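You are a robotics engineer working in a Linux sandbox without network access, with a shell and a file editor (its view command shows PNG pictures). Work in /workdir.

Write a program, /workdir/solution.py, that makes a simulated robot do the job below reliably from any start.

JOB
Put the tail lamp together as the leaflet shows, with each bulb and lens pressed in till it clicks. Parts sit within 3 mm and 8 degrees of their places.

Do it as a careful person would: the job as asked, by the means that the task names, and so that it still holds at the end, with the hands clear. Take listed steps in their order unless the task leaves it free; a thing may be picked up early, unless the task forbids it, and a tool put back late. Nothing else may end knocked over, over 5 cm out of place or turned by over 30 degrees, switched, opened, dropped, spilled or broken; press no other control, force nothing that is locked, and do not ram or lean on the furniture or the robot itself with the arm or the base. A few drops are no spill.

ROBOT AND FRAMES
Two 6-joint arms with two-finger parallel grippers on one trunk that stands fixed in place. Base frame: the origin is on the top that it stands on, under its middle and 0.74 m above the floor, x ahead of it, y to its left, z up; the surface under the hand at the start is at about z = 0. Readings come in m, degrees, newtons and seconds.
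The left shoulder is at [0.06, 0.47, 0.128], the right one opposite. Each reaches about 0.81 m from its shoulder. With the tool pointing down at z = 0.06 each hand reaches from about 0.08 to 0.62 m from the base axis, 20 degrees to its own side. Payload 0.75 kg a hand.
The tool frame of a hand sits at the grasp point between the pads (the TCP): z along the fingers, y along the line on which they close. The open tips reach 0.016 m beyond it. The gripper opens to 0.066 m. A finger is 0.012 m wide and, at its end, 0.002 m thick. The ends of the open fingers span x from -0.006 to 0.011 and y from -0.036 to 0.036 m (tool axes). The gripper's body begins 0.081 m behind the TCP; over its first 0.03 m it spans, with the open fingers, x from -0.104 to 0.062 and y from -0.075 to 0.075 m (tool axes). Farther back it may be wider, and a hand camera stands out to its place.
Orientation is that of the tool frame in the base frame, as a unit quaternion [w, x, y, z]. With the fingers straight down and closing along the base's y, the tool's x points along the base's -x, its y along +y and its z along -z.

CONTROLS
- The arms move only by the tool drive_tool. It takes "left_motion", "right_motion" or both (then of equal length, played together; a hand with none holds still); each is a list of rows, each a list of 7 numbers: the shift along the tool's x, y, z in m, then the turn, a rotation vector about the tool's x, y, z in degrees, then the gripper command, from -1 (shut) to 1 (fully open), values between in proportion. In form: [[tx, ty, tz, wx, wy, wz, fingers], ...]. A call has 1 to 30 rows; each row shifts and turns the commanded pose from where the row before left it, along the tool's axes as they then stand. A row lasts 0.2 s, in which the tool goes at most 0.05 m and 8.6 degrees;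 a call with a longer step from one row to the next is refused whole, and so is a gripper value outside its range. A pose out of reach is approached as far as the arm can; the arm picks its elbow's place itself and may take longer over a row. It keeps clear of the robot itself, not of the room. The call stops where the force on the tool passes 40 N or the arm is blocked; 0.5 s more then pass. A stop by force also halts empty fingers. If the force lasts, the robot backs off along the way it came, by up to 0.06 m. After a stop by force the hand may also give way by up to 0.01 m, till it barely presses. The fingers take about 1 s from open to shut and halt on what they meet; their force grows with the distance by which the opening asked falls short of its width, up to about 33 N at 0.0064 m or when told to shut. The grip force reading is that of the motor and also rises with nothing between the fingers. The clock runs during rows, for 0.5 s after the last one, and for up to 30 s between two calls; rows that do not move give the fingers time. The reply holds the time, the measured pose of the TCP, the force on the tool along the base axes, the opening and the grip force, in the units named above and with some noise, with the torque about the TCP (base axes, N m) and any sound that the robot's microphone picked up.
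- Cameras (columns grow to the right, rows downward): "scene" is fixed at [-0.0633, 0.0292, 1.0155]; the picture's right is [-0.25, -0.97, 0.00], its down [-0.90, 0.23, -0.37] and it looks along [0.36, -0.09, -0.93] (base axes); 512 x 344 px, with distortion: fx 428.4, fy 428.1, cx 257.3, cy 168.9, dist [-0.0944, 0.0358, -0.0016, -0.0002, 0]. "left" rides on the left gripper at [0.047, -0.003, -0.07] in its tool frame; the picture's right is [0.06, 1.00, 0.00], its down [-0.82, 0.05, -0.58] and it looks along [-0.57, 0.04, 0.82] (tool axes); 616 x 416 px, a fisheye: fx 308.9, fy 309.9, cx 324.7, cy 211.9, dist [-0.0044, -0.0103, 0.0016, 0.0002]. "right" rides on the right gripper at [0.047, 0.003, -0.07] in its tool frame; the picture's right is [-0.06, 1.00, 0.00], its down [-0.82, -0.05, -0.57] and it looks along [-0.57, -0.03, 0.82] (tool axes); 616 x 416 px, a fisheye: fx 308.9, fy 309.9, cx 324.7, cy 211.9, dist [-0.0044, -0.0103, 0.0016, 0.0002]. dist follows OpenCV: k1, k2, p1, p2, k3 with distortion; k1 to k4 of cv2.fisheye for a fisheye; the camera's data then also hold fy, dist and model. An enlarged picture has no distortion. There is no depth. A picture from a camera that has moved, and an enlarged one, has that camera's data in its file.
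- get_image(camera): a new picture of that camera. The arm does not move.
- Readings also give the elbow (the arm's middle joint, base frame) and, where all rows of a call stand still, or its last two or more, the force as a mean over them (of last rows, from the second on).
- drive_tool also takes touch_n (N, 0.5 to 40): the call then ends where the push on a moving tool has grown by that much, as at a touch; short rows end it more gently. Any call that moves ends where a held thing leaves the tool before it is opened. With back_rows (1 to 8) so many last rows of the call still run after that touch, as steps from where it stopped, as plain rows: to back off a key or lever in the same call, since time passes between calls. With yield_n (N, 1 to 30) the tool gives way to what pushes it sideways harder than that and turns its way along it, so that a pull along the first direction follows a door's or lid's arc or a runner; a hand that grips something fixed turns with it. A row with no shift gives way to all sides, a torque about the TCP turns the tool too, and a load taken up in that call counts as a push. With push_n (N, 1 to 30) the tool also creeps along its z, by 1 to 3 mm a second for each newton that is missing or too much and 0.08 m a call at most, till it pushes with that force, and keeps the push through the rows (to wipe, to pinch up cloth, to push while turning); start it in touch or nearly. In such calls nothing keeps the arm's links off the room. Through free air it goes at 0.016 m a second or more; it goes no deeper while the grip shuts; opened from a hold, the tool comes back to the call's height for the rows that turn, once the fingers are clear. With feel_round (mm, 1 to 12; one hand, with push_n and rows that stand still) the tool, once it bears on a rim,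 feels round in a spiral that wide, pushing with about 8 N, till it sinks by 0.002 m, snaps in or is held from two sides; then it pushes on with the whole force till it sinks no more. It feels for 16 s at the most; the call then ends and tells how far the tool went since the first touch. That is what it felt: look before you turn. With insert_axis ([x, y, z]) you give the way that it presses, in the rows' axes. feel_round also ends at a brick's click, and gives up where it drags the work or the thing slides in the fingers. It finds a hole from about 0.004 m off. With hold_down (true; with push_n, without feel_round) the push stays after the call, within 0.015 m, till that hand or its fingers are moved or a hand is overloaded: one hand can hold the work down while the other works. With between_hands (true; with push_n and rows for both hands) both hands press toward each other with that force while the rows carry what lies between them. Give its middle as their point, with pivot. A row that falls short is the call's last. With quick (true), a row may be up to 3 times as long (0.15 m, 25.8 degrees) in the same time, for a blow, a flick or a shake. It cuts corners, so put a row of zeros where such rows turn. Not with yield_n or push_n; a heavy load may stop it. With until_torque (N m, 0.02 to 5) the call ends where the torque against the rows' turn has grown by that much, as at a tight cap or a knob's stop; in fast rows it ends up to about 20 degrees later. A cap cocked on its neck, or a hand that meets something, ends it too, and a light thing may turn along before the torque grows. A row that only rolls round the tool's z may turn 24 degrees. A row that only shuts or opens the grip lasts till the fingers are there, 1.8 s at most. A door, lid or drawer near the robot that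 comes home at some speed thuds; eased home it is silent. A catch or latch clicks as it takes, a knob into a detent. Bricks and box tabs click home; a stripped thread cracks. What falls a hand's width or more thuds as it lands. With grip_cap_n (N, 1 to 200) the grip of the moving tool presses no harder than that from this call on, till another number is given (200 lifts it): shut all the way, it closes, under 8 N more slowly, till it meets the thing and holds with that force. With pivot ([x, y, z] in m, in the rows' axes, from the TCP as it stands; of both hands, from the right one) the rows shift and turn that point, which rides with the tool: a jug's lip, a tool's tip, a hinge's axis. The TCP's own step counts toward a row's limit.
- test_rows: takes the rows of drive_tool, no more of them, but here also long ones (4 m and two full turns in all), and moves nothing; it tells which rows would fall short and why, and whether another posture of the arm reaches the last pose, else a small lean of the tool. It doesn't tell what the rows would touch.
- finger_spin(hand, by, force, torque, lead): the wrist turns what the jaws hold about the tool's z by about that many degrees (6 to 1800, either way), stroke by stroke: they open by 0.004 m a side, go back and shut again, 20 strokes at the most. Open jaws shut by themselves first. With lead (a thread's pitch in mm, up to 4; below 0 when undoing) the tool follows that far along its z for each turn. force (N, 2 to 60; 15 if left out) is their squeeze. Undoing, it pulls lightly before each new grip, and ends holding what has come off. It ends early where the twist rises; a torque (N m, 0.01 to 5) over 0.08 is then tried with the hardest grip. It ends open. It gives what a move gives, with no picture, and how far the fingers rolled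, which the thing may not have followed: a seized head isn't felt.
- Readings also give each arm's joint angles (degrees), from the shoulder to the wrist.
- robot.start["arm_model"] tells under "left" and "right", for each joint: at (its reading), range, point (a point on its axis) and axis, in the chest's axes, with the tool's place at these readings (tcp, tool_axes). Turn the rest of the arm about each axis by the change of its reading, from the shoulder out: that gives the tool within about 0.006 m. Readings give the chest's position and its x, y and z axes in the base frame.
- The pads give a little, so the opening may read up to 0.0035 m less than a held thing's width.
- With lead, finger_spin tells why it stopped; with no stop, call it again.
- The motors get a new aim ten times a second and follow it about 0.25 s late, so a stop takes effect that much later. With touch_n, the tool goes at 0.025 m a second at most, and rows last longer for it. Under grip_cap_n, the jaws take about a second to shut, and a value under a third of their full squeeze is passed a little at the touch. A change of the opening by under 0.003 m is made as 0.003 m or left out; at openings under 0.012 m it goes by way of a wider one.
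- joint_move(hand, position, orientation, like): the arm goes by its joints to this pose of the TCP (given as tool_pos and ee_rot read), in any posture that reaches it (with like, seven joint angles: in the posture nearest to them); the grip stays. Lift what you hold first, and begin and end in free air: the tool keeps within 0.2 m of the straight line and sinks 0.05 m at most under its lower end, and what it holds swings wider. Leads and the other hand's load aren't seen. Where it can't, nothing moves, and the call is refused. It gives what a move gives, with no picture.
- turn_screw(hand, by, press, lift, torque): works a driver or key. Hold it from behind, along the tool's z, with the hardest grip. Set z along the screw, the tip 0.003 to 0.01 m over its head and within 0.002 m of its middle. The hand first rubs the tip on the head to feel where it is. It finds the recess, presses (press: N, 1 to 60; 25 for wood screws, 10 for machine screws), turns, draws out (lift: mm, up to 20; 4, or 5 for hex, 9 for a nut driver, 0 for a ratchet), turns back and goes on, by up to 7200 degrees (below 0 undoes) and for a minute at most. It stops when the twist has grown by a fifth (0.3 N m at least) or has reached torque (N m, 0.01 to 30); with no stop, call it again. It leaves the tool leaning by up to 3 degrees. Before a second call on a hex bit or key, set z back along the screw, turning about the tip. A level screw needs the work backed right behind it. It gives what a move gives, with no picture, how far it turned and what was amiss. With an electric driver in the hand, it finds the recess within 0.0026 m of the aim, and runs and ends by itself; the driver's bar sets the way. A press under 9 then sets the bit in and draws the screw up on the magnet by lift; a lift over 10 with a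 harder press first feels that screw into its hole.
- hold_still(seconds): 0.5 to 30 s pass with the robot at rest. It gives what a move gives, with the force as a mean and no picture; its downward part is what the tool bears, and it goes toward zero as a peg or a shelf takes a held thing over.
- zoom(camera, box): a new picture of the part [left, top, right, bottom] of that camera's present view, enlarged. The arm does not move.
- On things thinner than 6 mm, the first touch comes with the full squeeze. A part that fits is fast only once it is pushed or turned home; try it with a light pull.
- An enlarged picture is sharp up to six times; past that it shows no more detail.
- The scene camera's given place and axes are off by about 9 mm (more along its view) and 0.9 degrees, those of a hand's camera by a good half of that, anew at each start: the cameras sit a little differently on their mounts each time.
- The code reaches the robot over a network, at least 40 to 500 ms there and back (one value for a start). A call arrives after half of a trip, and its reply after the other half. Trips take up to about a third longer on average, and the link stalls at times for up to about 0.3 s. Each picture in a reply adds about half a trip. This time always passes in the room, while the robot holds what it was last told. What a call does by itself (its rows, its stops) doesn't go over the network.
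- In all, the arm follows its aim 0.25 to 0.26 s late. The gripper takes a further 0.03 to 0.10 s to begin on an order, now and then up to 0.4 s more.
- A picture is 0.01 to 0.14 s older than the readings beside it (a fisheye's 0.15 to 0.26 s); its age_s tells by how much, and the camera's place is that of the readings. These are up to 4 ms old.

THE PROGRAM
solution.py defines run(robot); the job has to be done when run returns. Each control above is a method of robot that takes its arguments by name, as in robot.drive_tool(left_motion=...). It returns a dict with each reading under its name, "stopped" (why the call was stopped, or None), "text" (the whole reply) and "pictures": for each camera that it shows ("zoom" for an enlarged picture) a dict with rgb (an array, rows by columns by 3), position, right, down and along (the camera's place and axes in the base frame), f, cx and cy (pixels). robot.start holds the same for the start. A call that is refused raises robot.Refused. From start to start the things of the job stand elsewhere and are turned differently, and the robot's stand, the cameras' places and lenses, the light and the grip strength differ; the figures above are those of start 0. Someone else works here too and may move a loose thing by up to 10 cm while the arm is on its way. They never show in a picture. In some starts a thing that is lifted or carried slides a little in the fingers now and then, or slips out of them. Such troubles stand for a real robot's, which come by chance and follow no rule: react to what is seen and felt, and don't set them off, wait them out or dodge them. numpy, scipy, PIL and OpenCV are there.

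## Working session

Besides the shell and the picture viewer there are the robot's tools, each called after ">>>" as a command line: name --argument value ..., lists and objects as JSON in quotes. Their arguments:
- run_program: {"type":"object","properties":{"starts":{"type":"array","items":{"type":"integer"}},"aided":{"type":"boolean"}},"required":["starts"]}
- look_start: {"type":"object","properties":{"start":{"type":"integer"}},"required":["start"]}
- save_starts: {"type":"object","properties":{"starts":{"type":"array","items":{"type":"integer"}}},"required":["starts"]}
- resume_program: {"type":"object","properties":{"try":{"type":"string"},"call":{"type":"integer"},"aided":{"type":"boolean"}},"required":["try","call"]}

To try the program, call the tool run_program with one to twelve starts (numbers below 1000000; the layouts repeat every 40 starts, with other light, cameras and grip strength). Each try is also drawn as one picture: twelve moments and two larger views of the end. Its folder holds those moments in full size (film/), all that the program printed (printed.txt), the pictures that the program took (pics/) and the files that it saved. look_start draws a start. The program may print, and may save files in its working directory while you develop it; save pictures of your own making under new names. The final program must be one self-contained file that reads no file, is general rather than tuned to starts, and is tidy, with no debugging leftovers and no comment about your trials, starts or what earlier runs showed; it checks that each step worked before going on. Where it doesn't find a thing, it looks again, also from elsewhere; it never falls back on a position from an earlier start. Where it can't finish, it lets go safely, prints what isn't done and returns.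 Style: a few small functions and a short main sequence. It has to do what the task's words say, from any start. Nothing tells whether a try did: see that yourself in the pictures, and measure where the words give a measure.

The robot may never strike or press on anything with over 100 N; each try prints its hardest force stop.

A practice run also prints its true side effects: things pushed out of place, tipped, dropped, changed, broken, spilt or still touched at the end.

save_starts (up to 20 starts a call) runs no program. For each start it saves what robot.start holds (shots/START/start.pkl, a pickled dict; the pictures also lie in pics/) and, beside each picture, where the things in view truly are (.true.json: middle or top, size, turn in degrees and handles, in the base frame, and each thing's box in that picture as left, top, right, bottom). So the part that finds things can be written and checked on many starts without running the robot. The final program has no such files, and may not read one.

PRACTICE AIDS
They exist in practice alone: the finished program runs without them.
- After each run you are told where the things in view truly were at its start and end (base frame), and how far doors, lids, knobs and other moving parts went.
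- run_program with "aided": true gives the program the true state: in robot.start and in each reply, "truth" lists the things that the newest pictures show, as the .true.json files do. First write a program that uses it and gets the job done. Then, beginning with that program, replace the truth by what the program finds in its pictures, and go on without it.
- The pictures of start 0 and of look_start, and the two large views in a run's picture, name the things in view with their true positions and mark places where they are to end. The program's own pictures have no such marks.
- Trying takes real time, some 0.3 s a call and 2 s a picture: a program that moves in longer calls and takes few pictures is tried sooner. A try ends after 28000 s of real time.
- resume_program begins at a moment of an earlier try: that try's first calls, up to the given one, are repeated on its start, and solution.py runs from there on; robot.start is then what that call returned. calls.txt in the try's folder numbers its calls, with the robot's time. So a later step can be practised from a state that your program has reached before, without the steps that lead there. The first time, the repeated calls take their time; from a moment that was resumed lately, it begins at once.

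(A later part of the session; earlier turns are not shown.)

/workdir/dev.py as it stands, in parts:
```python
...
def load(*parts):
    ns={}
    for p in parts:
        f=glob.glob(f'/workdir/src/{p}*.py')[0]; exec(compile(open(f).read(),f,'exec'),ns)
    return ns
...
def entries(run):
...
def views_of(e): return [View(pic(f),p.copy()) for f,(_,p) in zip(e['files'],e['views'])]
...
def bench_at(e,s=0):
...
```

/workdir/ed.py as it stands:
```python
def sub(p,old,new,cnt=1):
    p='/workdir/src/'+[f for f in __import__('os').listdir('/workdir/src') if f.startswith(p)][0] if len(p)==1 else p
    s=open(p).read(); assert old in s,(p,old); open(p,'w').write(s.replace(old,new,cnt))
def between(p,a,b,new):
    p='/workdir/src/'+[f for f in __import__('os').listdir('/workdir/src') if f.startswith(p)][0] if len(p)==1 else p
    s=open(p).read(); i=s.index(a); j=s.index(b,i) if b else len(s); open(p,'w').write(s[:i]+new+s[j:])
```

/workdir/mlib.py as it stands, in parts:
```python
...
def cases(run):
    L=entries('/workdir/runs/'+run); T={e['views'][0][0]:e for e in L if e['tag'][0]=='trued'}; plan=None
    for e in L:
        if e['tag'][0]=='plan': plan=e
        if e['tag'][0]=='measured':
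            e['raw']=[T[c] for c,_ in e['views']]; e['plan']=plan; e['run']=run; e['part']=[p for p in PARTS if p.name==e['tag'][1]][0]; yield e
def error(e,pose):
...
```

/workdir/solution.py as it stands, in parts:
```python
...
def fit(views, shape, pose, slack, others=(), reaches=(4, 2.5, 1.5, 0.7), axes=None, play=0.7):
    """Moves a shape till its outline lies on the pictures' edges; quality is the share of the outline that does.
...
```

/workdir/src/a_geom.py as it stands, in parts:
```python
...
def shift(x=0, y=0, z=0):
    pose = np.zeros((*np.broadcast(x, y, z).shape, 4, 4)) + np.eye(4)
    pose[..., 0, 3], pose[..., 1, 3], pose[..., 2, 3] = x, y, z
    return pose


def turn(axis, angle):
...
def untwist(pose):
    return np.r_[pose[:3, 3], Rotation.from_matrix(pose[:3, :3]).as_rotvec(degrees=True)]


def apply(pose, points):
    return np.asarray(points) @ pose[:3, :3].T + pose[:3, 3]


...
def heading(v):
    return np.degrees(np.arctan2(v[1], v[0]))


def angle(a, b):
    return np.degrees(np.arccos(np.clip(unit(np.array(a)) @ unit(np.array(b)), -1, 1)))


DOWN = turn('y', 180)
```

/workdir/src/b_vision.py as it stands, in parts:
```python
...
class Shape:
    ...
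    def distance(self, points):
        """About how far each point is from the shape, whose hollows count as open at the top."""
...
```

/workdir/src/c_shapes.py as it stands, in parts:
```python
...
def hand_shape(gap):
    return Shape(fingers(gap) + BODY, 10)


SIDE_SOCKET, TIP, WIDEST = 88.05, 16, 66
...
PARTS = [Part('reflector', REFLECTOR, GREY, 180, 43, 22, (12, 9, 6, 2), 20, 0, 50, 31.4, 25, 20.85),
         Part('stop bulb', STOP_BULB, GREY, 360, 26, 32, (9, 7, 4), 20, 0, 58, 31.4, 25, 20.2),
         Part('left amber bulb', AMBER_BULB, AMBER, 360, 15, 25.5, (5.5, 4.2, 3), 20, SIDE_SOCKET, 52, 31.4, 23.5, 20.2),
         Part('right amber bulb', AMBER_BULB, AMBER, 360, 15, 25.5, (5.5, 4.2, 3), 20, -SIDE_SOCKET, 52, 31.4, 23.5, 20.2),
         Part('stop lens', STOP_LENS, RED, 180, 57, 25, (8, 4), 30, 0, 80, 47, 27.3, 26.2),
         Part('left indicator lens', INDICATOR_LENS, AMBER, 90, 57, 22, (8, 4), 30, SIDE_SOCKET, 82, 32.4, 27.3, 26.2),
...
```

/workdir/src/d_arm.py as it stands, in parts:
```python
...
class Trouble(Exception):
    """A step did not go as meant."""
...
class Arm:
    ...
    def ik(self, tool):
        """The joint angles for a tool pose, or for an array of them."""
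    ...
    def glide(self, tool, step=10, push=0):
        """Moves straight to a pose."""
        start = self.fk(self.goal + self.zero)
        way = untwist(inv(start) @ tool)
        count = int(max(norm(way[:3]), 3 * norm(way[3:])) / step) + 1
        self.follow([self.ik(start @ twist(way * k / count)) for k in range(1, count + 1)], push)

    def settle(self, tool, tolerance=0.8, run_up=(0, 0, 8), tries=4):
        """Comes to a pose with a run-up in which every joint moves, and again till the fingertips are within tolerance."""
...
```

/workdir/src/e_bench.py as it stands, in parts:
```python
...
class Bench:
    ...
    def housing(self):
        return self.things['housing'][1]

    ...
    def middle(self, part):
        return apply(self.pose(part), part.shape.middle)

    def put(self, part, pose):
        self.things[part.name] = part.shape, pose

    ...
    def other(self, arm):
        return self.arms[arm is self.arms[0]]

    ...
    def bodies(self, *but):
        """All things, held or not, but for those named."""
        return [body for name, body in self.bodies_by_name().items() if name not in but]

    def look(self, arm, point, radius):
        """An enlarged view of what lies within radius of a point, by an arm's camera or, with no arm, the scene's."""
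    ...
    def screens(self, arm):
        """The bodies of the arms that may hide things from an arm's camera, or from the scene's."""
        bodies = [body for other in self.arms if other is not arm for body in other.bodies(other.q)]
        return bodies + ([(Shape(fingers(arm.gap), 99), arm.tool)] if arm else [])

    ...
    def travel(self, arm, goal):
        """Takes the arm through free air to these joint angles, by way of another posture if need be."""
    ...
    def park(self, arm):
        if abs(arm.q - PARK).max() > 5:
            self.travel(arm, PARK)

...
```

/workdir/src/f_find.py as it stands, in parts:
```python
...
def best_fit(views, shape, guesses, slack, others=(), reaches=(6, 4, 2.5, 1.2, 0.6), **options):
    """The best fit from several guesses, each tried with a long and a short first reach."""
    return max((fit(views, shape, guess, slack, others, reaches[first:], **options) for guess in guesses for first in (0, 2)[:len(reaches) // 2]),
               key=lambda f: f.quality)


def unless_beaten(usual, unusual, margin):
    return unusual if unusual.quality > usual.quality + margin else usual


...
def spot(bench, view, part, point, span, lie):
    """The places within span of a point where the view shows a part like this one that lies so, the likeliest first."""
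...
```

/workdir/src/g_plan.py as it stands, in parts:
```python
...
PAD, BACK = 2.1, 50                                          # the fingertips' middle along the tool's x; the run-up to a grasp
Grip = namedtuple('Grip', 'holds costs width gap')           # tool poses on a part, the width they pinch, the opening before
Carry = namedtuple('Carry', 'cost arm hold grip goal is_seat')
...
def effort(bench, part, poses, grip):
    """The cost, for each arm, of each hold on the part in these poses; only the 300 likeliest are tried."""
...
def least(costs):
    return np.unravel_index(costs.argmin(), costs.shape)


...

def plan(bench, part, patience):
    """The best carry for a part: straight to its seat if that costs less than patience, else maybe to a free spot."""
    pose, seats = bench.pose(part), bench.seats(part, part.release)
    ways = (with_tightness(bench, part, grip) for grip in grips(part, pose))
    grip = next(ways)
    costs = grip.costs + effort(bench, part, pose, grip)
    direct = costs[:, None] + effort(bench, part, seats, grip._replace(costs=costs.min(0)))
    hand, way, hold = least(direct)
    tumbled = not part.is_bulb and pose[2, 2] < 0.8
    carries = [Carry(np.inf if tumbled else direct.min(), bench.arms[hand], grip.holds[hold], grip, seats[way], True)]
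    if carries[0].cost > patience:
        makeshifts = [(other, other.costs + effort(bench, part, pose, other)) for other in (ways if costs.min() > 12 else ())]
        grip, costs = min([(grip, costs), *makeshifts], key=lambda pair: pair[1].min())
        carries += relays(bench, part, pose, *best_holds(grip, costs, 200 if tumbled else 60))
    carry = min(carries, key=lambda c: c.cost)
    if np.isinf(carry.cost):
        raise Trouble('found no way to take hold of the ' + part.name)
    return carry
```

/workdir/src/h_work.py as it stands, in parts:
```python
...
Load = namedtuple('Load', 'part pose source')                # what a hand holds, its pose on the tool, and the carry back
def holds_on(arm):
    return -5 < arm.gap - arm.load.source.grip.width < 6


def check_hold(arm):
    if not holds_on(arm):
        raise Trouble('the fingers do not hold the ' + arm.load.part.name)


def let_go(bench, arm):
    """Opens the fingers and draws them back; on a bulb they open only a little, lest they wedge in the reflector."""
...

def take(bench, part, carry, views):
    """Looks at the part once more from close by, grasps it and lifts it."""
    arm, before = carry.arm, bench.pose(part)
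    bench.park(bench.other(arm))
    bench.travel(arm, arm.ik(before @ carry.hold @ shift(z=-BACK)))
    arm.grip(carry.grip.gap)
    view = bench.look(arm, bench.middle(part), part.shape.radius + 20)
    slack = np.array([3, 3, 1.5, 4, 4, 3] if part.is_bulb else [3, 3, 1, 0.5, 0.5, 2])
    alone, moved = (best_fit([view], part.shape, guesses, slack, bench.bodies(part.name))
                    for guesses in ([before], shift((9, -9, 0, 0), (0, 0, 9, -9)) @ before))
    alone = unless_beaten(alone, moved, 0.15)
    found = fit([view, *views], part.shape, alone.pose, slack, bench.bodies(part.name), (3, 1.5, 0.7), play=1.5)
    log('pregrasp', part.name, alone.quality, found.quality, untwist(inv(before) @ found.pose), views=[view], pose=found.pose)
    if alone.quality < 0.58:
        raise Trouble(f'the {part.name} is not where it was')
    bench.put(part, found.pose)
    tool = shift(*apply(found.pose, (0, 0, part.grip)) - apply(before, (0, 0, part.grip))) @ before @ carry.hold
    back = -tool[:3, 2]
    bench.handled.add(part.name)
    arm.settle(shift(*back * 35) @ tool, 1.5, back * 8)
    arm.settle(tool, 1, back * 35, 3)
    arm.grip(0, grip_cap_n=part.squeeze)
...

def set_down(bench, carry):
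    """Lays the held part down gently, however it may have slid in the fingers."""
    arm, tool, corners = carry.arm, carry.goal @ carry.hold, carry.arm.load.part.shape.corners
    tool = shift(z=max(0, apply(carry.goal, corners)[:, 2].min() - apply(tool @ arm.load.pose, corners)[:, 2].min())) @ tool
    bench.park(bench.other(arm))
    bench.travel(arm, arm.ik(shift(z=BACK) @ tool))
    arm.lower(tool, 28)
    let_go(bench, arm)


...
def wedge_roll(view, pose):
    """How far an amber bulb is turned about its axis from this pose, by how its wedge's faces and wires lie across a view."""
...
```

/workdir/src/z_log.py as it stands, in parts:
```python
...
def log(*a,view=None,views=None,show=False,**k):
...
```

```bash
cd /workdir && for f in runs/03[67]_*/log.txt runs/040_*/log.txt; do echo "$(echo $f | cut -c8-18) $(grep calibrated $f | tail -1 | sed 's/.*\] \[/[/') $(grep ' mount ' $f | awk '{printf "%s ", $5}')"; done | awk '{ s=$0; gsub(/[\[\]]/," ",s); split(s,a," "); if (a[2]>0.8||a[3]>0.8||a[4]>0.8||a[5]>0.8||a[6]>0.8||a[7]>0.8) print }'; grep " mount \|s housing " runs/040_start2031/log.txt | tr -s ' ' | cut -c1-110
```

```text
6_start11/l [0.7 1.7 1.5 1.  1.5 0.6] 0.89 0.89 
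6_start12/l [0.5 0.3 0.8 1.4 1.1 0.6] 0.88 0.98 
6_start15/l [0.5 0.3 0.4 1.5 0.5 0.2] 0.94 0.81 
6_start18/l [0.9 0.7 2.6 1.3 3.2 1.2] 0.88 0.9 
6_start19/l [0.6 0.6 0.7 1.4 2.3 0.5] 0.96 0.95 
6_start20/l [0.5 0.9 0.6 0.6 0.8 0.4] 0.95 0.93 
6_start7/lo [0.5 0.4 0.3 0.8 1.  0.3] 0.98 0.81 
6_start8/lo [0.5 0.4 0.4 0.4 0.9 0.2] 0.9 0.86 
7_start1022 [0.3 0.9 1.4 0.7 1.2 0.3] 0.98 0.83 
7_start1023 [0.3 0.5 0.4 0.6 0.9 0.4] 0.89 0.91 
7_start1024 [1.1 0.6 0.8 0.8 1.6 0.4] 0.84 0.92 
7_start1025 [0.7 1.  0.7 0.6 0.8 0.5] 0.93 0.91 
7_start1028 [0.9 0.8 1.3 0.6 0.6 0.4] 0.89 0.95 
7_start1031 [1.2 0.7 0.7 0.7 0.8 0.4] 0.98 0.83 
7_start1032 [0.6 0.7 2.2 1.2 2.8 0.6] 0.98 0.83 
7_start1033 [0.2 0.6 0.4 0.7 0.9 0.5] 0.98 0.96 
7_start1036 [0.7 0.8 0.5 0.6 0.9 0.4] 0.87 0.97 
7_start1039 [0.7 0.5 0.7 0.7 0.9 0.4] 0.98 0.88 
0_start2003 [0.6 0.7 1.  0.6 0.8 0.4] 0.94 0.85 
0_start2010 [1.1 1.  0.8 1.  0.5 0.4] 0.97 0.98 
0_start2014 [0.4 0.6 1.3 0.9 1.3 0.6] 0.91 0.96 
0_start2015 [0.5 1.4 0.9 0.6 1.1 0.3] 0.95 0.84 
0_start2016 [0.7 0.7 0.5 1.  0.7 0.6] 0.9 0.97 
0_start2026 [0.6 0.6 0.6 0.6 1.  0.4] 0.97 0.79 
0_start2029 [0.6 0.5 1.7 1.1 1.3 0.6] 0.96 0.87 
0_start2031 [1.4 0.4 0.6 0.8 0.6 0.2] 0.98 0.74 
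0_start2034 [0.5 0.5 0.5 0.8 0.9 0.4] 0.95 0.88 
3 4s mount left 0.98 [ -9.9 9.3 -13. -0. 0.2 -0.2]
6 11s mount right 0.74 [ 1.3 5. 1.3 0. -0. 0.1]
11 24s housing left 0.7842429 [ 2. 4.4 2. 0.5 -1.1 -9.8]
14 33s housing left 0.66237175 [-6.5 8. -4.1 1.2 -2. 0.1]
16 43s housing left 0.90570384 [ 1.5 1.2 -0.6 0.3 0.1 -0.1]
20 57s housing left 0.62546957 [-2.3 -1.3 -0.4 0.1 0. 0. ]
22 64s housing left 0.8202045 [ 2.2 0.3 0.1 0.6 -0.3 0.1]
26 77s housing right 0.6671342 [ 8.7 12.9 -0.2 -0.1 -3.1 6.1]
29 87s housing right 0.8264418 [-1.2 -0.6 0.3 -0.1 -0.6 -0.1]
31 99s housing right 0.8705595 [-0.8 -0.7 0.4 -0.1 -0.1 0. ]
35 113s housing right 0.73842484 [-1.3 -0.3 -0.2 0.1 -0. 0.1]
37 122s housing right 0.7902059 [-0.3 0.6 0.5 -0.2 0. 0. ]
```

```bash
cd /workdir && cat > t100.py <<'E'
from mlib import *
from multiprocessing import Pool
E=[]
for run in sorted(glob.glob('runs/03[67]_*')+glob.glob('runs/040_start2031')):
    for e in entries(run[5:]):
        if e['tag'][0]=='plan': plan=e
        if e['tag'][0]=='measured' and 'amber' in e['tag'][1] and len(e['views'])>1 and e['pose'][2,3]>31.4:
            e['run']=run[5:]; e['plan']=plan; e['part']=[p for p in PARTS if p.name==e['tag'][1]][0]; E.append(e)
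def one(n):
    e=E[n]; b=bench_at(e,3); h=b.arms[e['plan']['tag'][2]=='right']; v=views_of(e)[1]; v.arms=b.screens(b.other(h)); part=e['part']
    k=(-12,0,12)[n%3]; pose=e['pose']@turn('z',k); base=error(e,pose) if e['true'] else None
    seen=fit([v],part.shape,pose,np.array([2,2,2,.05,.05,.05]),b.bodies(part.name)).pose
    return e['run'][2:].replace('_start',':'),e['line'].split()[0],k,np.nan if base is None else base[3],wedge_roll(v,pose),wedge_roll(v,seen),norm((seen-pose)[:3,3])
with Pool(2) as p: R=p.map(one,range(len(E)),4)
A=np.array([r[3:] for r in R]); ok=np.isfinite(A[:,0])
for k in (1,2): print(np.percentile(abs(A[ok,0]+A[ok,k]),(50,90,97,100)))
for r in R:
    if '2031' in r[0] or abs(r[4]-r[5])>4: print(*r[:3],np.array(r[3:]))
E
time python3 t100.py
```

```text
[ 0.9   2.    2.7  17.67]
[ 0.84  1.99  2.61 16.17]
6:15 373 0 [  1.99   0.   -15.     1.83]
7:1032 226 -12 [-14.2  12.   16.5   0.5]
0:2031 245 12 [   nan   3.   -34.5    2.41]
0:2031 249 -12 [  nan 12.   12.    1.69]
0:2031 252 0 [ nan 4.5  7.5  1.69]
0:2031 285 12 [   nan -12.   -31.5    2.81]
0:2031 289 -12 [  nan 12.   -7.5   2.14]
0:2031 292 0 [ nan 0.   0.   2.21]
0:2031 298 12 [   nan -12.   -12.     1.08]
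0:2031 304 -12 [  nan 12.   10.5   1.56]
0:2031 373 0 [  nan  0.   -1.5   2.53]
0:2031 377 12 [   nan  -9.   -12.     1.44]
0:2031 383 -12 [  nan 12.   10.5   1.36]
0:2031 423 0 [ nan 0.   0.   0.52]
0:2031 426 12 [   nan -12.   -12.     0.55]
0:2031 431 -12 [ nan 12.  12.   0.4]
real	0m18.248s
user	0m32.967s
sys	0m0.652s
```

```bash
cd /workdir && python3 - <<'E'
from ed import *
sub('h',"if alone.quality < 0.58:","if alone.quality < 0.67:")
E
ls -d runs/*start27 runs/*start67 2>/dev/null; python3 - <<'E'
from mlib import *
for k in range(40):
    j=[json.load(open(f)) for f in glob.glob(f'shots/{k}/**/*.true.json',recursive=True)]
    seen={}
    for x in j:
        for t in (x if isinstance(x,list) else x['things']): seen[(t['name'],tuple(np.round(t['centre'],2)))]=t
    for t in seen.values():
        c=np.array(t['centre'])*1000; s=np.radians(76.2)
        d=min(-(c[0]-60)*np.sin(s)+(470-side*c[1])*np.cos(s) for side in (1,-1))
        if d>95: print(k,t['name'],c,t['yaw'],t['tilt'],'beyond plane',round(d))
E
python3 - <<'E'
import pickle
s=pickle.load(open('/workdir/shots/27/start.pkl','rb'))
print([(j['range']) for j in (s['arm_model']['left']['joints'] if 'joints' in s['arm_model']['left'] else s['arm_model']['left'])])
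E
```

```text
runs/013_start27
runs/033_start27
4 indicator lens [  36. -161.   20.] -20.0 0 beyond plane 97
7 indicator lens [   6. -173.   20.] -63.0 0 beyond plane 123
12 lamp reflector [ 26. 178.  13.] -54.0 0 beyond plane 103
17 lamp reflector [  8. 128.  13.] -21.0 0 beyond plane 132
21 lamp reflector [ 13. 169.  13.] 106.0 0 beyond plane 117
22 stop lens [  12. -199.   23.] 26.0 0 beyond plane 111
23 lamp reflector [ 44. 124.  13.] 160.0 0 beyond plane 98
26 stop bulb [ 48. 112.  13.] -67.0 90 beyond plane 97
27 stop bulb [-59. 154.  13.] 116.0 90 beyond plane 191
30 indicator lens [ -16. -246.   20.] 173.0 0 beyond plane 127
30 indicator lens [  34. -122.   20.] 104.0 0 beyond plane 108
31 indicator lens [  22. -152.   20.] -176.0 0 beyond plane 113Traceback (most recent call last):
  File "<stdin>", line 3, in <module>
TypeError: string indices must be integers, not 'str'
```

```bash
cd /workdir && python3 - <<'E'
import pickle
s=pickle.load(open('/workdir/shots/27/start.pkl','rb'))
print(str(s['arm_model']['left'])[:1500])
E
ls shots/27 shots/27/pics; grep -n "stop bulb" runs/033_start27/log.txt | cut -c1-170 | tail -8
```

```text
{'at': [51.41, 15.16, 0.0, 64.52, 0.03, 101.61, 51.06], 'range': [[-175.0, 175.0], [-104.0, 70.0], [0.0, 0.0], [2.0, 178.0], [-175.0, 175.0], [-105.0, 126.0], [-175.0, 175.0]], 'point': [[0.06, 0.47, -0.048], [0.06, 0.47, 0.0], [0.06, 0.47, 0.0], [0.1448, 0.3638, 0.274], [0.2675, 0.21, 0.3099], [0.3289, 0.1331, 0.3278], [0.3274, 0.1349, 0.2231]], 'axis': [[0.0, 0.0, -1.0], [0.7816, 0.6238, 0.0], [0.0, 0.0, 0.0], [0.7816, 0.6238, 0.0], [-0.6137, 0.7689, -0.1793], [0.7816, 0.6237, -0.0005], [0.0143, -0.0171, 0.9998]], 'slides': [False, False, False, False, False, False, False], 'tcp': [0.3261, 0.1365, 0.1281], 'tool_axes': [[-0.9999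, 0.0052, 0.0136], [0.0055, 0.9998, 0.0171], [-0.0135, 0.0171, -0.9998]]}
shots/27:
pics
start.pkl

shots/27/pics:
000_left.json
000_left.png
000_left.true.json
000_right.json
000_right.png
000_right.true.json
000_scene.json
000_scene.png
000_scene.true.json
89:173 491s examined stop bulb 0.84 0 [-52.  150.9  11.9] [0. 1. 0.] TRUE [-59. 154.  13.] 116.0 90 [0.0, 0.026]
90:173 491s TROUBLE stop bulb found no way to take hold of the stop bulb
91:176 505s spot stop bulb 1 [(0.83, 1)]
92:179 511s examined stop bulb 0.85 0 [-52.2 151.   11.7] [0. 1. 0.] TRUE [-59. 154.  13.] 116.0 90 [0.0, 0.026]
93:179 511s TROUBLE stop bulb found no way to take hold of the stop bulb
94:182 524s spot stop bulb 1 [(0.84, 1)]
95:185 531s examined stop bulb 0.85 0 [-52.1 150.7  11.9] [0. 1. 0.] TRUE [-59. 154.  13.] 116.0 90 [0.0, 0.026]
96:185 531s TROUBLE stop bulb found no way to take hold of the stop bulb
```

>>> look_start --start 67

```text
time_s: 0.0
left_tool_pos: [0.3226, 0.1441, 0.2184]
left_ee_rot: [-0.007, 0.003, 1.0, 0.009]
left_force: [-1.1, 0.5, -0.1]
left_wrist_torque: [-0.01, -0.04, -0.04]
left_finger_gap: 0.0661
left_finger_force: 0.0
left_joint angles: [51.1, 12.5, 0.0, 75.6, 0.0, 93.2, 50.8]
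left_elbow: [0.137, 0.374, 0.4081]
right_tool_pos: [0.3344, -0.1102, 0.2177]
right_ee_rot: [-0.006, -0.004, 1.0, -0.009]
right_force: [0.6, 0.6, 0.4]
right_wrist_torque: [0.03, 0.0, 0.01]
right_finger_gap: 0.0661
right_finger_force: 0.0
right_joint angles: [52.7, 19.9, 0.0, 64.8, 0.0, 96.5, 52.2]
right_elbow: [0.1561, -0.344, 0.3902]
chest position: [0.0001, 0.0001, 0.128]
chest axes: [[1.0, -0.0002, 0.0], [0.0002, 1.0, 0.0], [0.0, 0.0, 1.0]]
pictures: runs/041_start67/pics/000_scene.png, runs/041_start67/pics/000_right.png, runs/041_start67/pics/000_left.png
```

```bash
cd /workdir && cat exp_reach.py | tail -40; grep -l "exp_reach\|test_rows" runs/*/solution.py | head; for d in $(grep -l "test_rows(" runs/0[01]*/solution.py | head -8); do echo $(dirname $d) $(wc -l < $(dirname $d)/printed.txt); done
```

```text
def run(robot):
    bench=Bench(robot); arm=bench.arms[0]; arm.anchor()
    for x,y,z in ((150,150,60),(120,150,60),(75,27,60),(60,200,60),(20,200,60),(-59,154,60),(-150,250,60),(-200,470,60)):
        seen=set()
        for yaw in (0,180):
            step=untwist(inv(arm.fk(arm.aim))@shift(x,y,z)@turn('z',yaw+1)@DOWN)
            r=robot.test_rows(left_motion=[[*(step[:3]/1000).tolist(),*step[3:].tolist(),1]])
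            t=r['text'].replace('left hand would fall short','short').replace('the last pose','it')[:230]
            print(x,y,yaw,round(arm.ik(shift(x,y,z)@DOWN)[0]),t)
runs/008_start0/solution.py
runs/008_start11/solution.py
runs/008_start18/solution.py
runs/008_start5/solution.py
runs/011_start0/solution.py
runs/011_start3/solution.py
runs/012_start0/solution.py
runs/012_start1/solution.py
runs/012_start3/solution.py
runs/012_start7/solution.py
runs/008_start0 40
runs/008_start11 40
runs/008_start18 40
runs/008_start5 40
runs/011_start0 2
runs/011_start3 2
runs/013_start27 16
```

View /workdir/runs/041_start67/pics/000_scene.png

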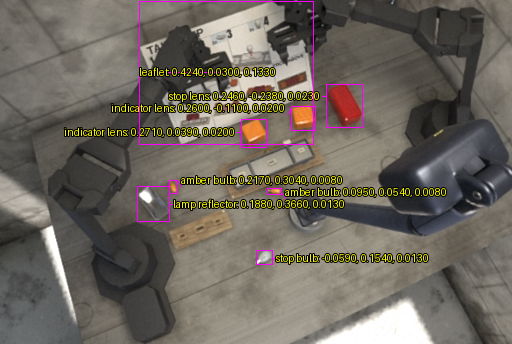

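```bash
cd /workdir && cut -c1-260 runs/013_start27/printed.txt; grep -h "joint\|limit" runs/0[01]*/printed.txt runs/0[12]*/log.txt 2>/dev/null | grep -i "limit\|range\|stop" | sed 's/[0-9.]\+/N/g' | cut -c1-220 | sort | uniq -c | sort -rn | head -8
```

```text
150 150 0 74 every row is in reach
150 150 180 74 every row is in reach
120 150 0 79 short: row 1 (row 1: the arm would meet the robot's body; short by 0.023 m and 0.0 degrees; no clear posture reaches it from here; it does with the tool turned by [-11.0, 10.0, 0.0] degrees about the base axes)
120 150 180 79 short: row 1 (row 1: the arm would meet the robot's body; short by 0.022 m and 14.0 degrees; no clear posture reaches it from here; it does with the tool turned by [-11.0, 10.0, 0.0] degrees about the base axes)
75 27 0 88 short: row 1 (row 1: the arm would meet the robot's body; short by 0.11 m and 0.0 degrees; no clear posture reaches it from here; it does with the tool turned by [-1.0, 30.0, 0.0] degrees about the base axes)
75 27 180 88 short: row 1 (row 1: the arm would meet the robot's body; short by 0.11 m and 58.0 degrees; no clear posture reaches it from here; it does with the tool turned by [-1.0, 30.0, 0.0] degrees about the base axes)
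60 200 0 90 short: row 1 (row 1: the arm would meet the robot's body; short by 0.087 m and 0.0 degrees; no clear posture reaches it from here; it does with the tool turned by [-22.0, 21.0, 0.0] degrees about the base axes)
60 200 180 90 short: row 1 (row 1: the arm would meet the robot's body; short by 0.086 m and 45.0 degrees; no clear posture reaches it from here; it does with the tool turned by [-22.0, 21.0, 0.0] degrees about the base axes)
20 200 0 98 short: row 1 (row 1: the arm would meet the robot's body; short by 0.133 m and 0.0 degrees; no clear posture reaches it from here)
20 200 180 98 short: row 1 (row 1: the arm would meet the robot's body; short by 0.133 m and 64.0 degrees; no clear posture reaches it from here)
-59 154 0 111 short: row 1 (row 1: the arm would meet the robot's body; short by 0.222 m and 1.0 degrees; no clear posture reaches it from here)
-59 154 180 111 short: row 1 (row 1: the arm would meet the robot's body; short by 0.222 m and 91.0 degrees; no clear posture reaches it from here)
-150 250 0 134 short: row 1 (row 1: the arm would meet the robot's body; short by 0.309 m and 1.0 degrees; no clear posture reaches it from here)
-150 250 180 134 short: row 1 (row 1: the arm would meet the robot's body; short by 0.309 m and 104.0 degrees; no clear posture reaches it from here)
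-200 470 0 -180 short: row 1 (row 1: the arm would meet the robot's body; short by 0.382 m and 1.0 degrees; no clear posture reaches it from here)
-200 470 180 -180 short: row 1 (row 1: the arm would meet the robot's body; short by 0.381 m and 104.0 degrees; no clear posture reaches it from here)
      6 N Ns told joint_move ['stops so far: N, the hardest at N N']
      5 N Ns told drive_tool ['stops so far: N, the hardest at N N', 'stopped in row N (right hand): the force on the tool passed its limit at N N (the readings are from after the stop); the commanded pose is now the measured on
      2 stopped in row N (right hand): the force on the tool passed its limit at N N (the readings are from after the stop); the commanded pose is now the measured one
      1 N Ns told joint_move ['head pan, tilt: [N, N]', 'stops so far: N, the hardest at N N']
      1 N Ns told drive_tool ['stops so far: N, the hardest at N N', 'stopped in row N (left hand): the force on the tool passed its limit at N N (the readings are from after the stop); the commanded pose is now the measured one
      1 N Ns told drive_tool ['head pan, tilt: [N, N]', 'stops so far: N, the hardest at N N', 'stopped in row N (left hand): the force on the tool passed its limit at N N (the readings are from after the stop); the commanded po
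      1 N Ns TROUBLE stop bulb stopped in row N (right hand): the force on the tool passed its limit at N N (the readings are from after the stop); the commanded pose is now the measured one
      1 N Ns TROUBLE right amber bulb stopped in row N (right hand): the force on the tool passed its limit at N N (the readings are from after the stop); the commanded pose is now the measured one
```

```bash
cd /workdir && cat > t101.py <<'E'
from mlib import *
e=[e for e in entries('033_start27') if e['tag'][0]=='examined' and 'stop bulb' in e['line']][-1]
b=bench_at(e,27); part=PARTS[1]; P=e['pose']; b.put(part,P)
print(P.round(2),heading(P[:3,2]),b.arms[0].zero, b.housing[:2,3])
a=b.arms[0]
print({n:apply(T,s.middle).round() for n,(s,T) in b.things.items()})
for z in (3,6,9,20,29,38):
  best=None
  for lean in range(40,80,1):
    for az in range(160,230,3):
      for spin in (0,180):
        for dz in (0,4,8,13):
          T=shift(*apply(P,(0,0,z))+(0,0,dz))@turn('z',az+180)@turn('y',lean)@turn('z',spin)@DOWN@shift(-PAD,0,-TIP)
          q=a.ik(T)-a.zero; low=apply(T,hand_shape(30).corners)[:,2].min()
          if low>1 and (best is None or best.get(dz,(999,))[0]>q[0]): best=best or {}; best[dz]=(round(q[0],1),lean,az,spin,q.round())
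  print(z,best)
E
python3 t101.py
```

```text
[[  0.96  -0.02   0.27 -58.24]
 [  0.27   0.    -0.96 172.8 ]
 [  0.02   1.     0.01  11.74]
 [  0.     0.     0.     1.  ]] -74.56350704867324 [-0.54 -0.22 -0.16  2.94 -2.02 -0.63] [171.93  25.41]
{'housing': array([172.,  25.,  17.]), 'leaflet': array([444.,  23., 132.]), 'rack': array([ 84., 270.,  10.]), 'stop lens': array([ 246., -244.,   23.]), 'reflector': array([172.,  25.,  34.]), 'left indicator lens': array([278.,  34.,  20.]), 'right indicator lens': array([ 263., -117.,   19.]), 'stop bulb': array([-52., 151.,  12.]), 'left amber bulb': array([225., 300.,   8.]), 'right amber bulb': array([102.,  51.,   7.])}
3 {0: (np.float64(76.7), 60, 193, 180, array([  77.,   18.,  139.,   73.,   65., -153.])), 4: (np.float64(75.9), 62, 193, 180, array([  76.,   18.,  139.,   74.,   67., -154.])), 8: (np.float64(75.1), 64, 196, 180, array([  75.,   18.,  141.,   78.,   68., -156.])), 13: (np.float64(74.1), 67, 196, 180, array([  74.,   19.,  141.,   78.,   71., -158.]))}
6 {0: (np.float64(76.7), 60, 193, 180, array([  77.,   18.,  139.,   73.,   65., -152.])), 4: (np.float64(75.9), 62, 193, 180, array([  76.,   18.,  139.,   74.,   67., -154.])), 8: (np.float64(75.1), 64, 196, 180, array([  75.,   18.,  141.,   77.,   68., -156.])), 13: (np.float64(74.1), 67, 196, 180, array([  74.,   19.,  141.,   78.,   71., -157.]))}
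9 {0: (np.float64(76.7), 60, 193, 180, array([  77.,   18.,  138.,   73.,   65., -152.])), 4: (np.float64(75.9), 62, 196, 180, array([  76.,   18.,  140.,   77.,   66., -154.])), 8: (np.float64(75.1), 64, 196, 180, array([  75.,   18.,  140.,   77.,   68., -155.])), 13: (np.float64(74.1), 67, 196, 180, array([  74.,   19.,  140.,   78.,   71., -157.]))}
20 {0: (np.float64(76.6), 60, 193, 180, array([  77.,   19.,  136.,   72.,   66., -151.])), 4: (np.float64(75.9), 62, 196, 180, array([  76.,   19.,  138.,   76.,   66., -153.])), 8: (np.float64(75.1), 64, 196, 180, array([  75.,   19.,  138.,   77.,   68., -154.])), 13: (np.float64(74.1), 67, 196, 180, array([  74.,   20.,  138.,   78.,   71., -156.]))}
29 {0: (np.float64(76.6), 60, 196, 180, array([  77.,   19.,  136.,   75.,   64., -150.])), 4: (np.float64(75.8), 62, 193, 180, array([  76.,   21.,  134.,   72.,   68., -151.])), 8: (np.float64(75.1), 64, 196, 180, array([  75.,   20.,  136.,   76.,   68., -153.])), 13: (np.float64(74.2), 67, 196, 180, array([  74.,   21.,  136.,   77.,   71., -154.]))}
38 {0: (np.float64(76.5), 60, 193, 180, array([  77.,   21.,  132.,   71.,   66., -148.])), 4: (np.float64(75.8), 62, 193, 180, array([  76.,   21.,  132.,   72.,   68., -149.])), 8: (np.float64(75.1), 64, 196, 180, array([  75.,   21.,  134.,   76.,   68., -151.])), 13: (np.float64(74.2), 67, 196, 180, array([  74.,   22.,  134.,   77.,   71., -153.]))}
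```

```bash
cd /workdir && rm -rf old/src_041 && cp -r src old/src_041 && python3 - <<'E'
from ed import *
sub('g','''def plan(bench, part, patience):
    """The best carry for a part: straight to its seat if that costs less than patience, else maybe to a free spot."""
''','''def rolling(bench, part):
    """A carry that only rolls a bulb toward the hand: the flat of the shut fingers lies on it, as far beyond it as they reach."""
    pose = bench.pose(part)
    side, yaw, lean, bite = np.array(list(product((-90, 90), range(-20, 21, 10), range(50, 73), range(3, 16)))).T
    across = turn('z', heading(pose[:, 2]) + side + yaw)
    tools = (shift(*apply(pose, (0, 0, part.grip - 3))) @ across @ turn('y', lean) @ turn('z', 180) @ DOWN
             @ shift(-7.3 - bite / 5 - part.width / 2, 0, bite - TIP))
    grip = Grip(inv(pose) @ tools, 3 * (15 - bite) + abs(yaw) / 5, 0, 0)
    costs = grip.costs + effort(bench, part, pose, grip)
    hand, n = least(costs)
    return Carry(costs.min(), bench.arms[hand], grip.holds[n], grip, shift(*across[n, :3, 0] * bite[n]) @ pose, False)


def plan(bench, part, patience):
    """The best carry for a part: straight to its seat if that costs less than patience, else maybe to a free spot."""
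''')
sub('g','''    carry = min(carries, key=lambda c: c.cost)
    if np.isinf(carry.cost):
''','''    carry = min(carries, key=lambda c: c.cost)
    if np.isinf(carry.cost) and part.is_bulb:
        carry = rolling(bench, part)
    if np.isinf(carry.cost):
''')
between('h',"def take(","def set_down(",'''def approach(bench, part, carry, views):
    """Comes near a part and looks at it once more from close by; gives the pose of the tool that holds it."""
    arm, before = carry.arm, bench.pose(part)
    bench.park(bench.other(arm))
    bench.travel(arm, arm.ik(before @ carry.hold @ shift(z=-BACK)))
    arm.grip(carry.grip.gap)
    view = bench.look(arm, bench.middle(part), part.shape.radius + 20)
    slack = np.array([3, 3, 1.5, 4, 4, 3] if part.is_bulb else [3, 3, 1, 0.5, 0.5, 2])
    alone, moved = (best_fit([view], part.shape, guesses, slack, bench.bodies(part.name))
                    for guesses in ([before], shift((9, -9, 0, 0), (0, 0, 9, -9)) @ before))
    alone = unless_beaten(alone, moved, 0.15)
    found = fit([view, *views], part.shape, alone.pose, slack, bench.bodies(part.name), (3, 1.5, 0.7), play=1.5)
    log('pregrasp', part.name, alone.quality, found.quality, untwist(inv(before) @ found.pose), views=[view], pose=found.pose)
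    if alone.quality < 0.67:
        raise Trouble(f'the {part.name} is not where it was')
    bench.put(part, found.pose)
    return shift(*apply(found.pose, (0, 0, part.grip)) - apply(before, (0, 0, part.grip))) @ before @ carry.hold


def roll(bench, part, carry, views):
    """Rolls a bulb under the fingers, which go twice as far as it does."""
    arm, way = carry.arm, (carry.goal - bench.pose(part))[:3, 3]
    tool = approach(bench, part, carry, views)
    arm.settle(shift(z=6) @ tool, 1.5, -30 * tool[:3, 2])
    arm.glide(tool, 2, 1)
    log('rolling', way, untwist(inv(tool) @ arm.tool), arm.read)
    arm.glide(shift(*2 * way) @ tool, 2, 1)
    log('rolled', way, untwist(inv(shift(*2 * way) @ tool) @ arm.tool), arm.read)
    arm.glide(shift(z=BACK) @ arm.tool)


def take(bench, part, carry, views):
    """Grasps a part and lifts it."""
    arm, tool = carry.arm, approach(bench, part, carry, views)
    back = -tool[:3, 2]
    bench.handled.add(part.name)
    arm.settle(shift(*back * 35) @ tool, 1.5, back * 8)
    arm.settle(tool, 1, back * 35, 3)
    arm.grip(0, grip_cap_n=part.squeeze)
    hold = inv(bench.pose(part)) @ arm.tool
    arm.load = Load(part, shift(y=hold[:3, 1] @ (hold - carry.hold)[:3, 3]) @ inv(hold), carry._replace(goal=bench.pose(part)))
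    log('gripped', part.name, arm.gap, arm.reply[arm.name + '_finger_force'], untwist(inv(tool) @ arm.tool))
    if not holds_on(arm):
        let_go(bench, arm)
        raise Trouble('the fingers missed the ' + part.name)
    arm.glide(shift(z=BACK) @ arm.tool)
    check_hold(arm)


''')
sub('h','''        take(bench, part, carry, views)
''','''        if not carry.grip.width:
            return roll(bench, part, carry, views)
        take(bench, part, carry, views)
''')
E
cat > t102.py <<'E'
from mlib import *
e=[e for e in entries('033_start27') if e['tag'][0]=='examined' and 'stop bulb' in e['line']][-1]
b=bench_at(e,27); part=PARTS[1]; P=e['pose']; a=b.arms[0]; n=np.array([np.sin(np.radians(76.2)),np.cos(np.radians(76.2)),0])
for d in (-8,-4,0,4,8,12,16,22,30):
    b.put(part,shift(*n*d)@P); t=time.time()
    try: c=plan(b,part,30)
    except Trouble as x: print(d,x); continue
    T=b.pose(part)@c.hold
    print(d,round(c.cost),c.grip.width,'lean',round(angle(T[:3,2],(0,0,-1))),'x',T[:3,0].round(2),'q',(a.ik(T)-a.zero).round(1),'way',(c.goal-b.pose(part))[:3,3].round(),'low',apply(T,hand_shape(0).corners)[:,2].min().round(1),'tip',apply(T,(PAD,0,TIP)).round(),'touch',hand_shape(0).distance(apply(inv(T)@b.pose(part),part.shape.points)).min().round(1),round(time.time()-t))
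E
python3 t102.py
```

```text
-8 found no way to take hold of the stop bulb
-4 found no way to take hold of the stop bulb
0 found no way to take hold of the stop bulb
4 60 0 lean 69 x [ 0.36  0.03 -0.93] q [  75.4   25.2  128.2   68.9   77.6 -151.8] way [4. 0. 0.] low 1.1 tip [-57. 145.  28.] touch -0.2 4
8 50 0 lean 68 x [ 0.37  0.04 -0.93] q [  75.6   24.6  128.4   68.4   76.8 -151.3] way [7. 1. 0.] low 2.3 tip [-57. 145.  27.] touch -0.2 4
12 38 0 lean 68 x [ 0.37  0.04 -0.93] q [  75.6   24.7  128.5   68.4   76.8 -151.5] way [11.  1.  0.] low 1.6 tip [-57. 146.  27.] touch -0.2 4
16 31 0 lean 67 x [ 0.39  0.04 -0.92] q [  75.5   24.1  128.7   67.8   76.1 -151. ] way [13.  1.  0.] low 2.8 tip [-55. 147.  26.] touch -0.2 5
22 64 46 lean 55 x [ 0.56  0.11 -0.82] q [  75.    17.1  134.3   65.3   63.7 -146.5] way [317.  10.   6.] low 5.5 tip [-34. 155.  10.] touch -3.3 6
30 60 46 lean 55 x [ 0.55  0.15 -0.82] q [  73.9   18.3  132.9   62.9   65.4 -143.3] way [309.   8.   6.] low 3.7 tip [-29. 157.   8.] touch -3.9 6
```

```bash
cd /workdir; ls; wc -l src/*; cat build.sh
```

```text
a.txt
b.txt
ba.py
build.sh
cal2.pkl
dev.py
devlib.py
ed.py
exp.py
exp2.py
exp3.py
exp4.py
exp_land.py
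exp_reach.py
fix.pkl
hmodel.py
land.pkl
layouts.py
lg.sh
lw.sh
mkres.py
mlib.py
moves.pkl
old
parts.pkl
pics
replay.py
rp.py
runs
sheet.py
shots
sm.py
solution.py
src
start0
t10.py
t100.py
t101.py
t102.py
t11.py
t12.py
t13.py
t14.py
t15.py
t16.py
t17.py
t18.py
t19.py
t20.py
t21.py
t22.py
t23.py
t24.py
t25.py
t26.py
t27.py
t28.py
t29.py
t30.py
t31.py
t32.py
t33.py
t34.py
t35.py
t36.py
t37.py
t38.py
t39.py
t40.py
t41.py
t42.py
t43.py
t44.py
t45.py
t46.py
t47.py
t48.py
t49.py
t50.py
t51.py
t52.py
t53.py
t54.py
t55.py
t56.py
t57.py
t58.py
t59.py
t60.py
t61.py
t62.py
t63.py
t64.py
t65.py
t66.py
t67.py
t68.py
t69.py
t70.py
t71.py
t72.py
t73.py
t74.py
t75.py
t76.py
t77.py
t78.py
t79.py
t8.py
t80.py
t81.py
t82.py
t83.py
t84.py
t85.py
t86.py
t87.py
t88.py
t89.py
t9.py
t90.py
t91.py
t92.py
t93.py
t94.py
t95.py
t96.py
t97.py
t98.py
t99.py
tr.pkl
v
vis.py
x_resume.py
   73 src/a_geom.py
  244 src/b_vision.py
  118 src/c_shapes.py
  186 src/d_arm.py
  128 src/e_bench.py
  258 src/f_find.py
  170 src/g_plan.py
  294 src/h_work.py
   42 src/z_log.py
 1513 total
cd /workdir; cat src/[a-y]_*.py src/z_log.py $1 > solution.py; python3 -c "import ast;ast.parse(open('solution.py').read())"; python3 -m pyflakes solution.py 2>/dev/null | head
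```

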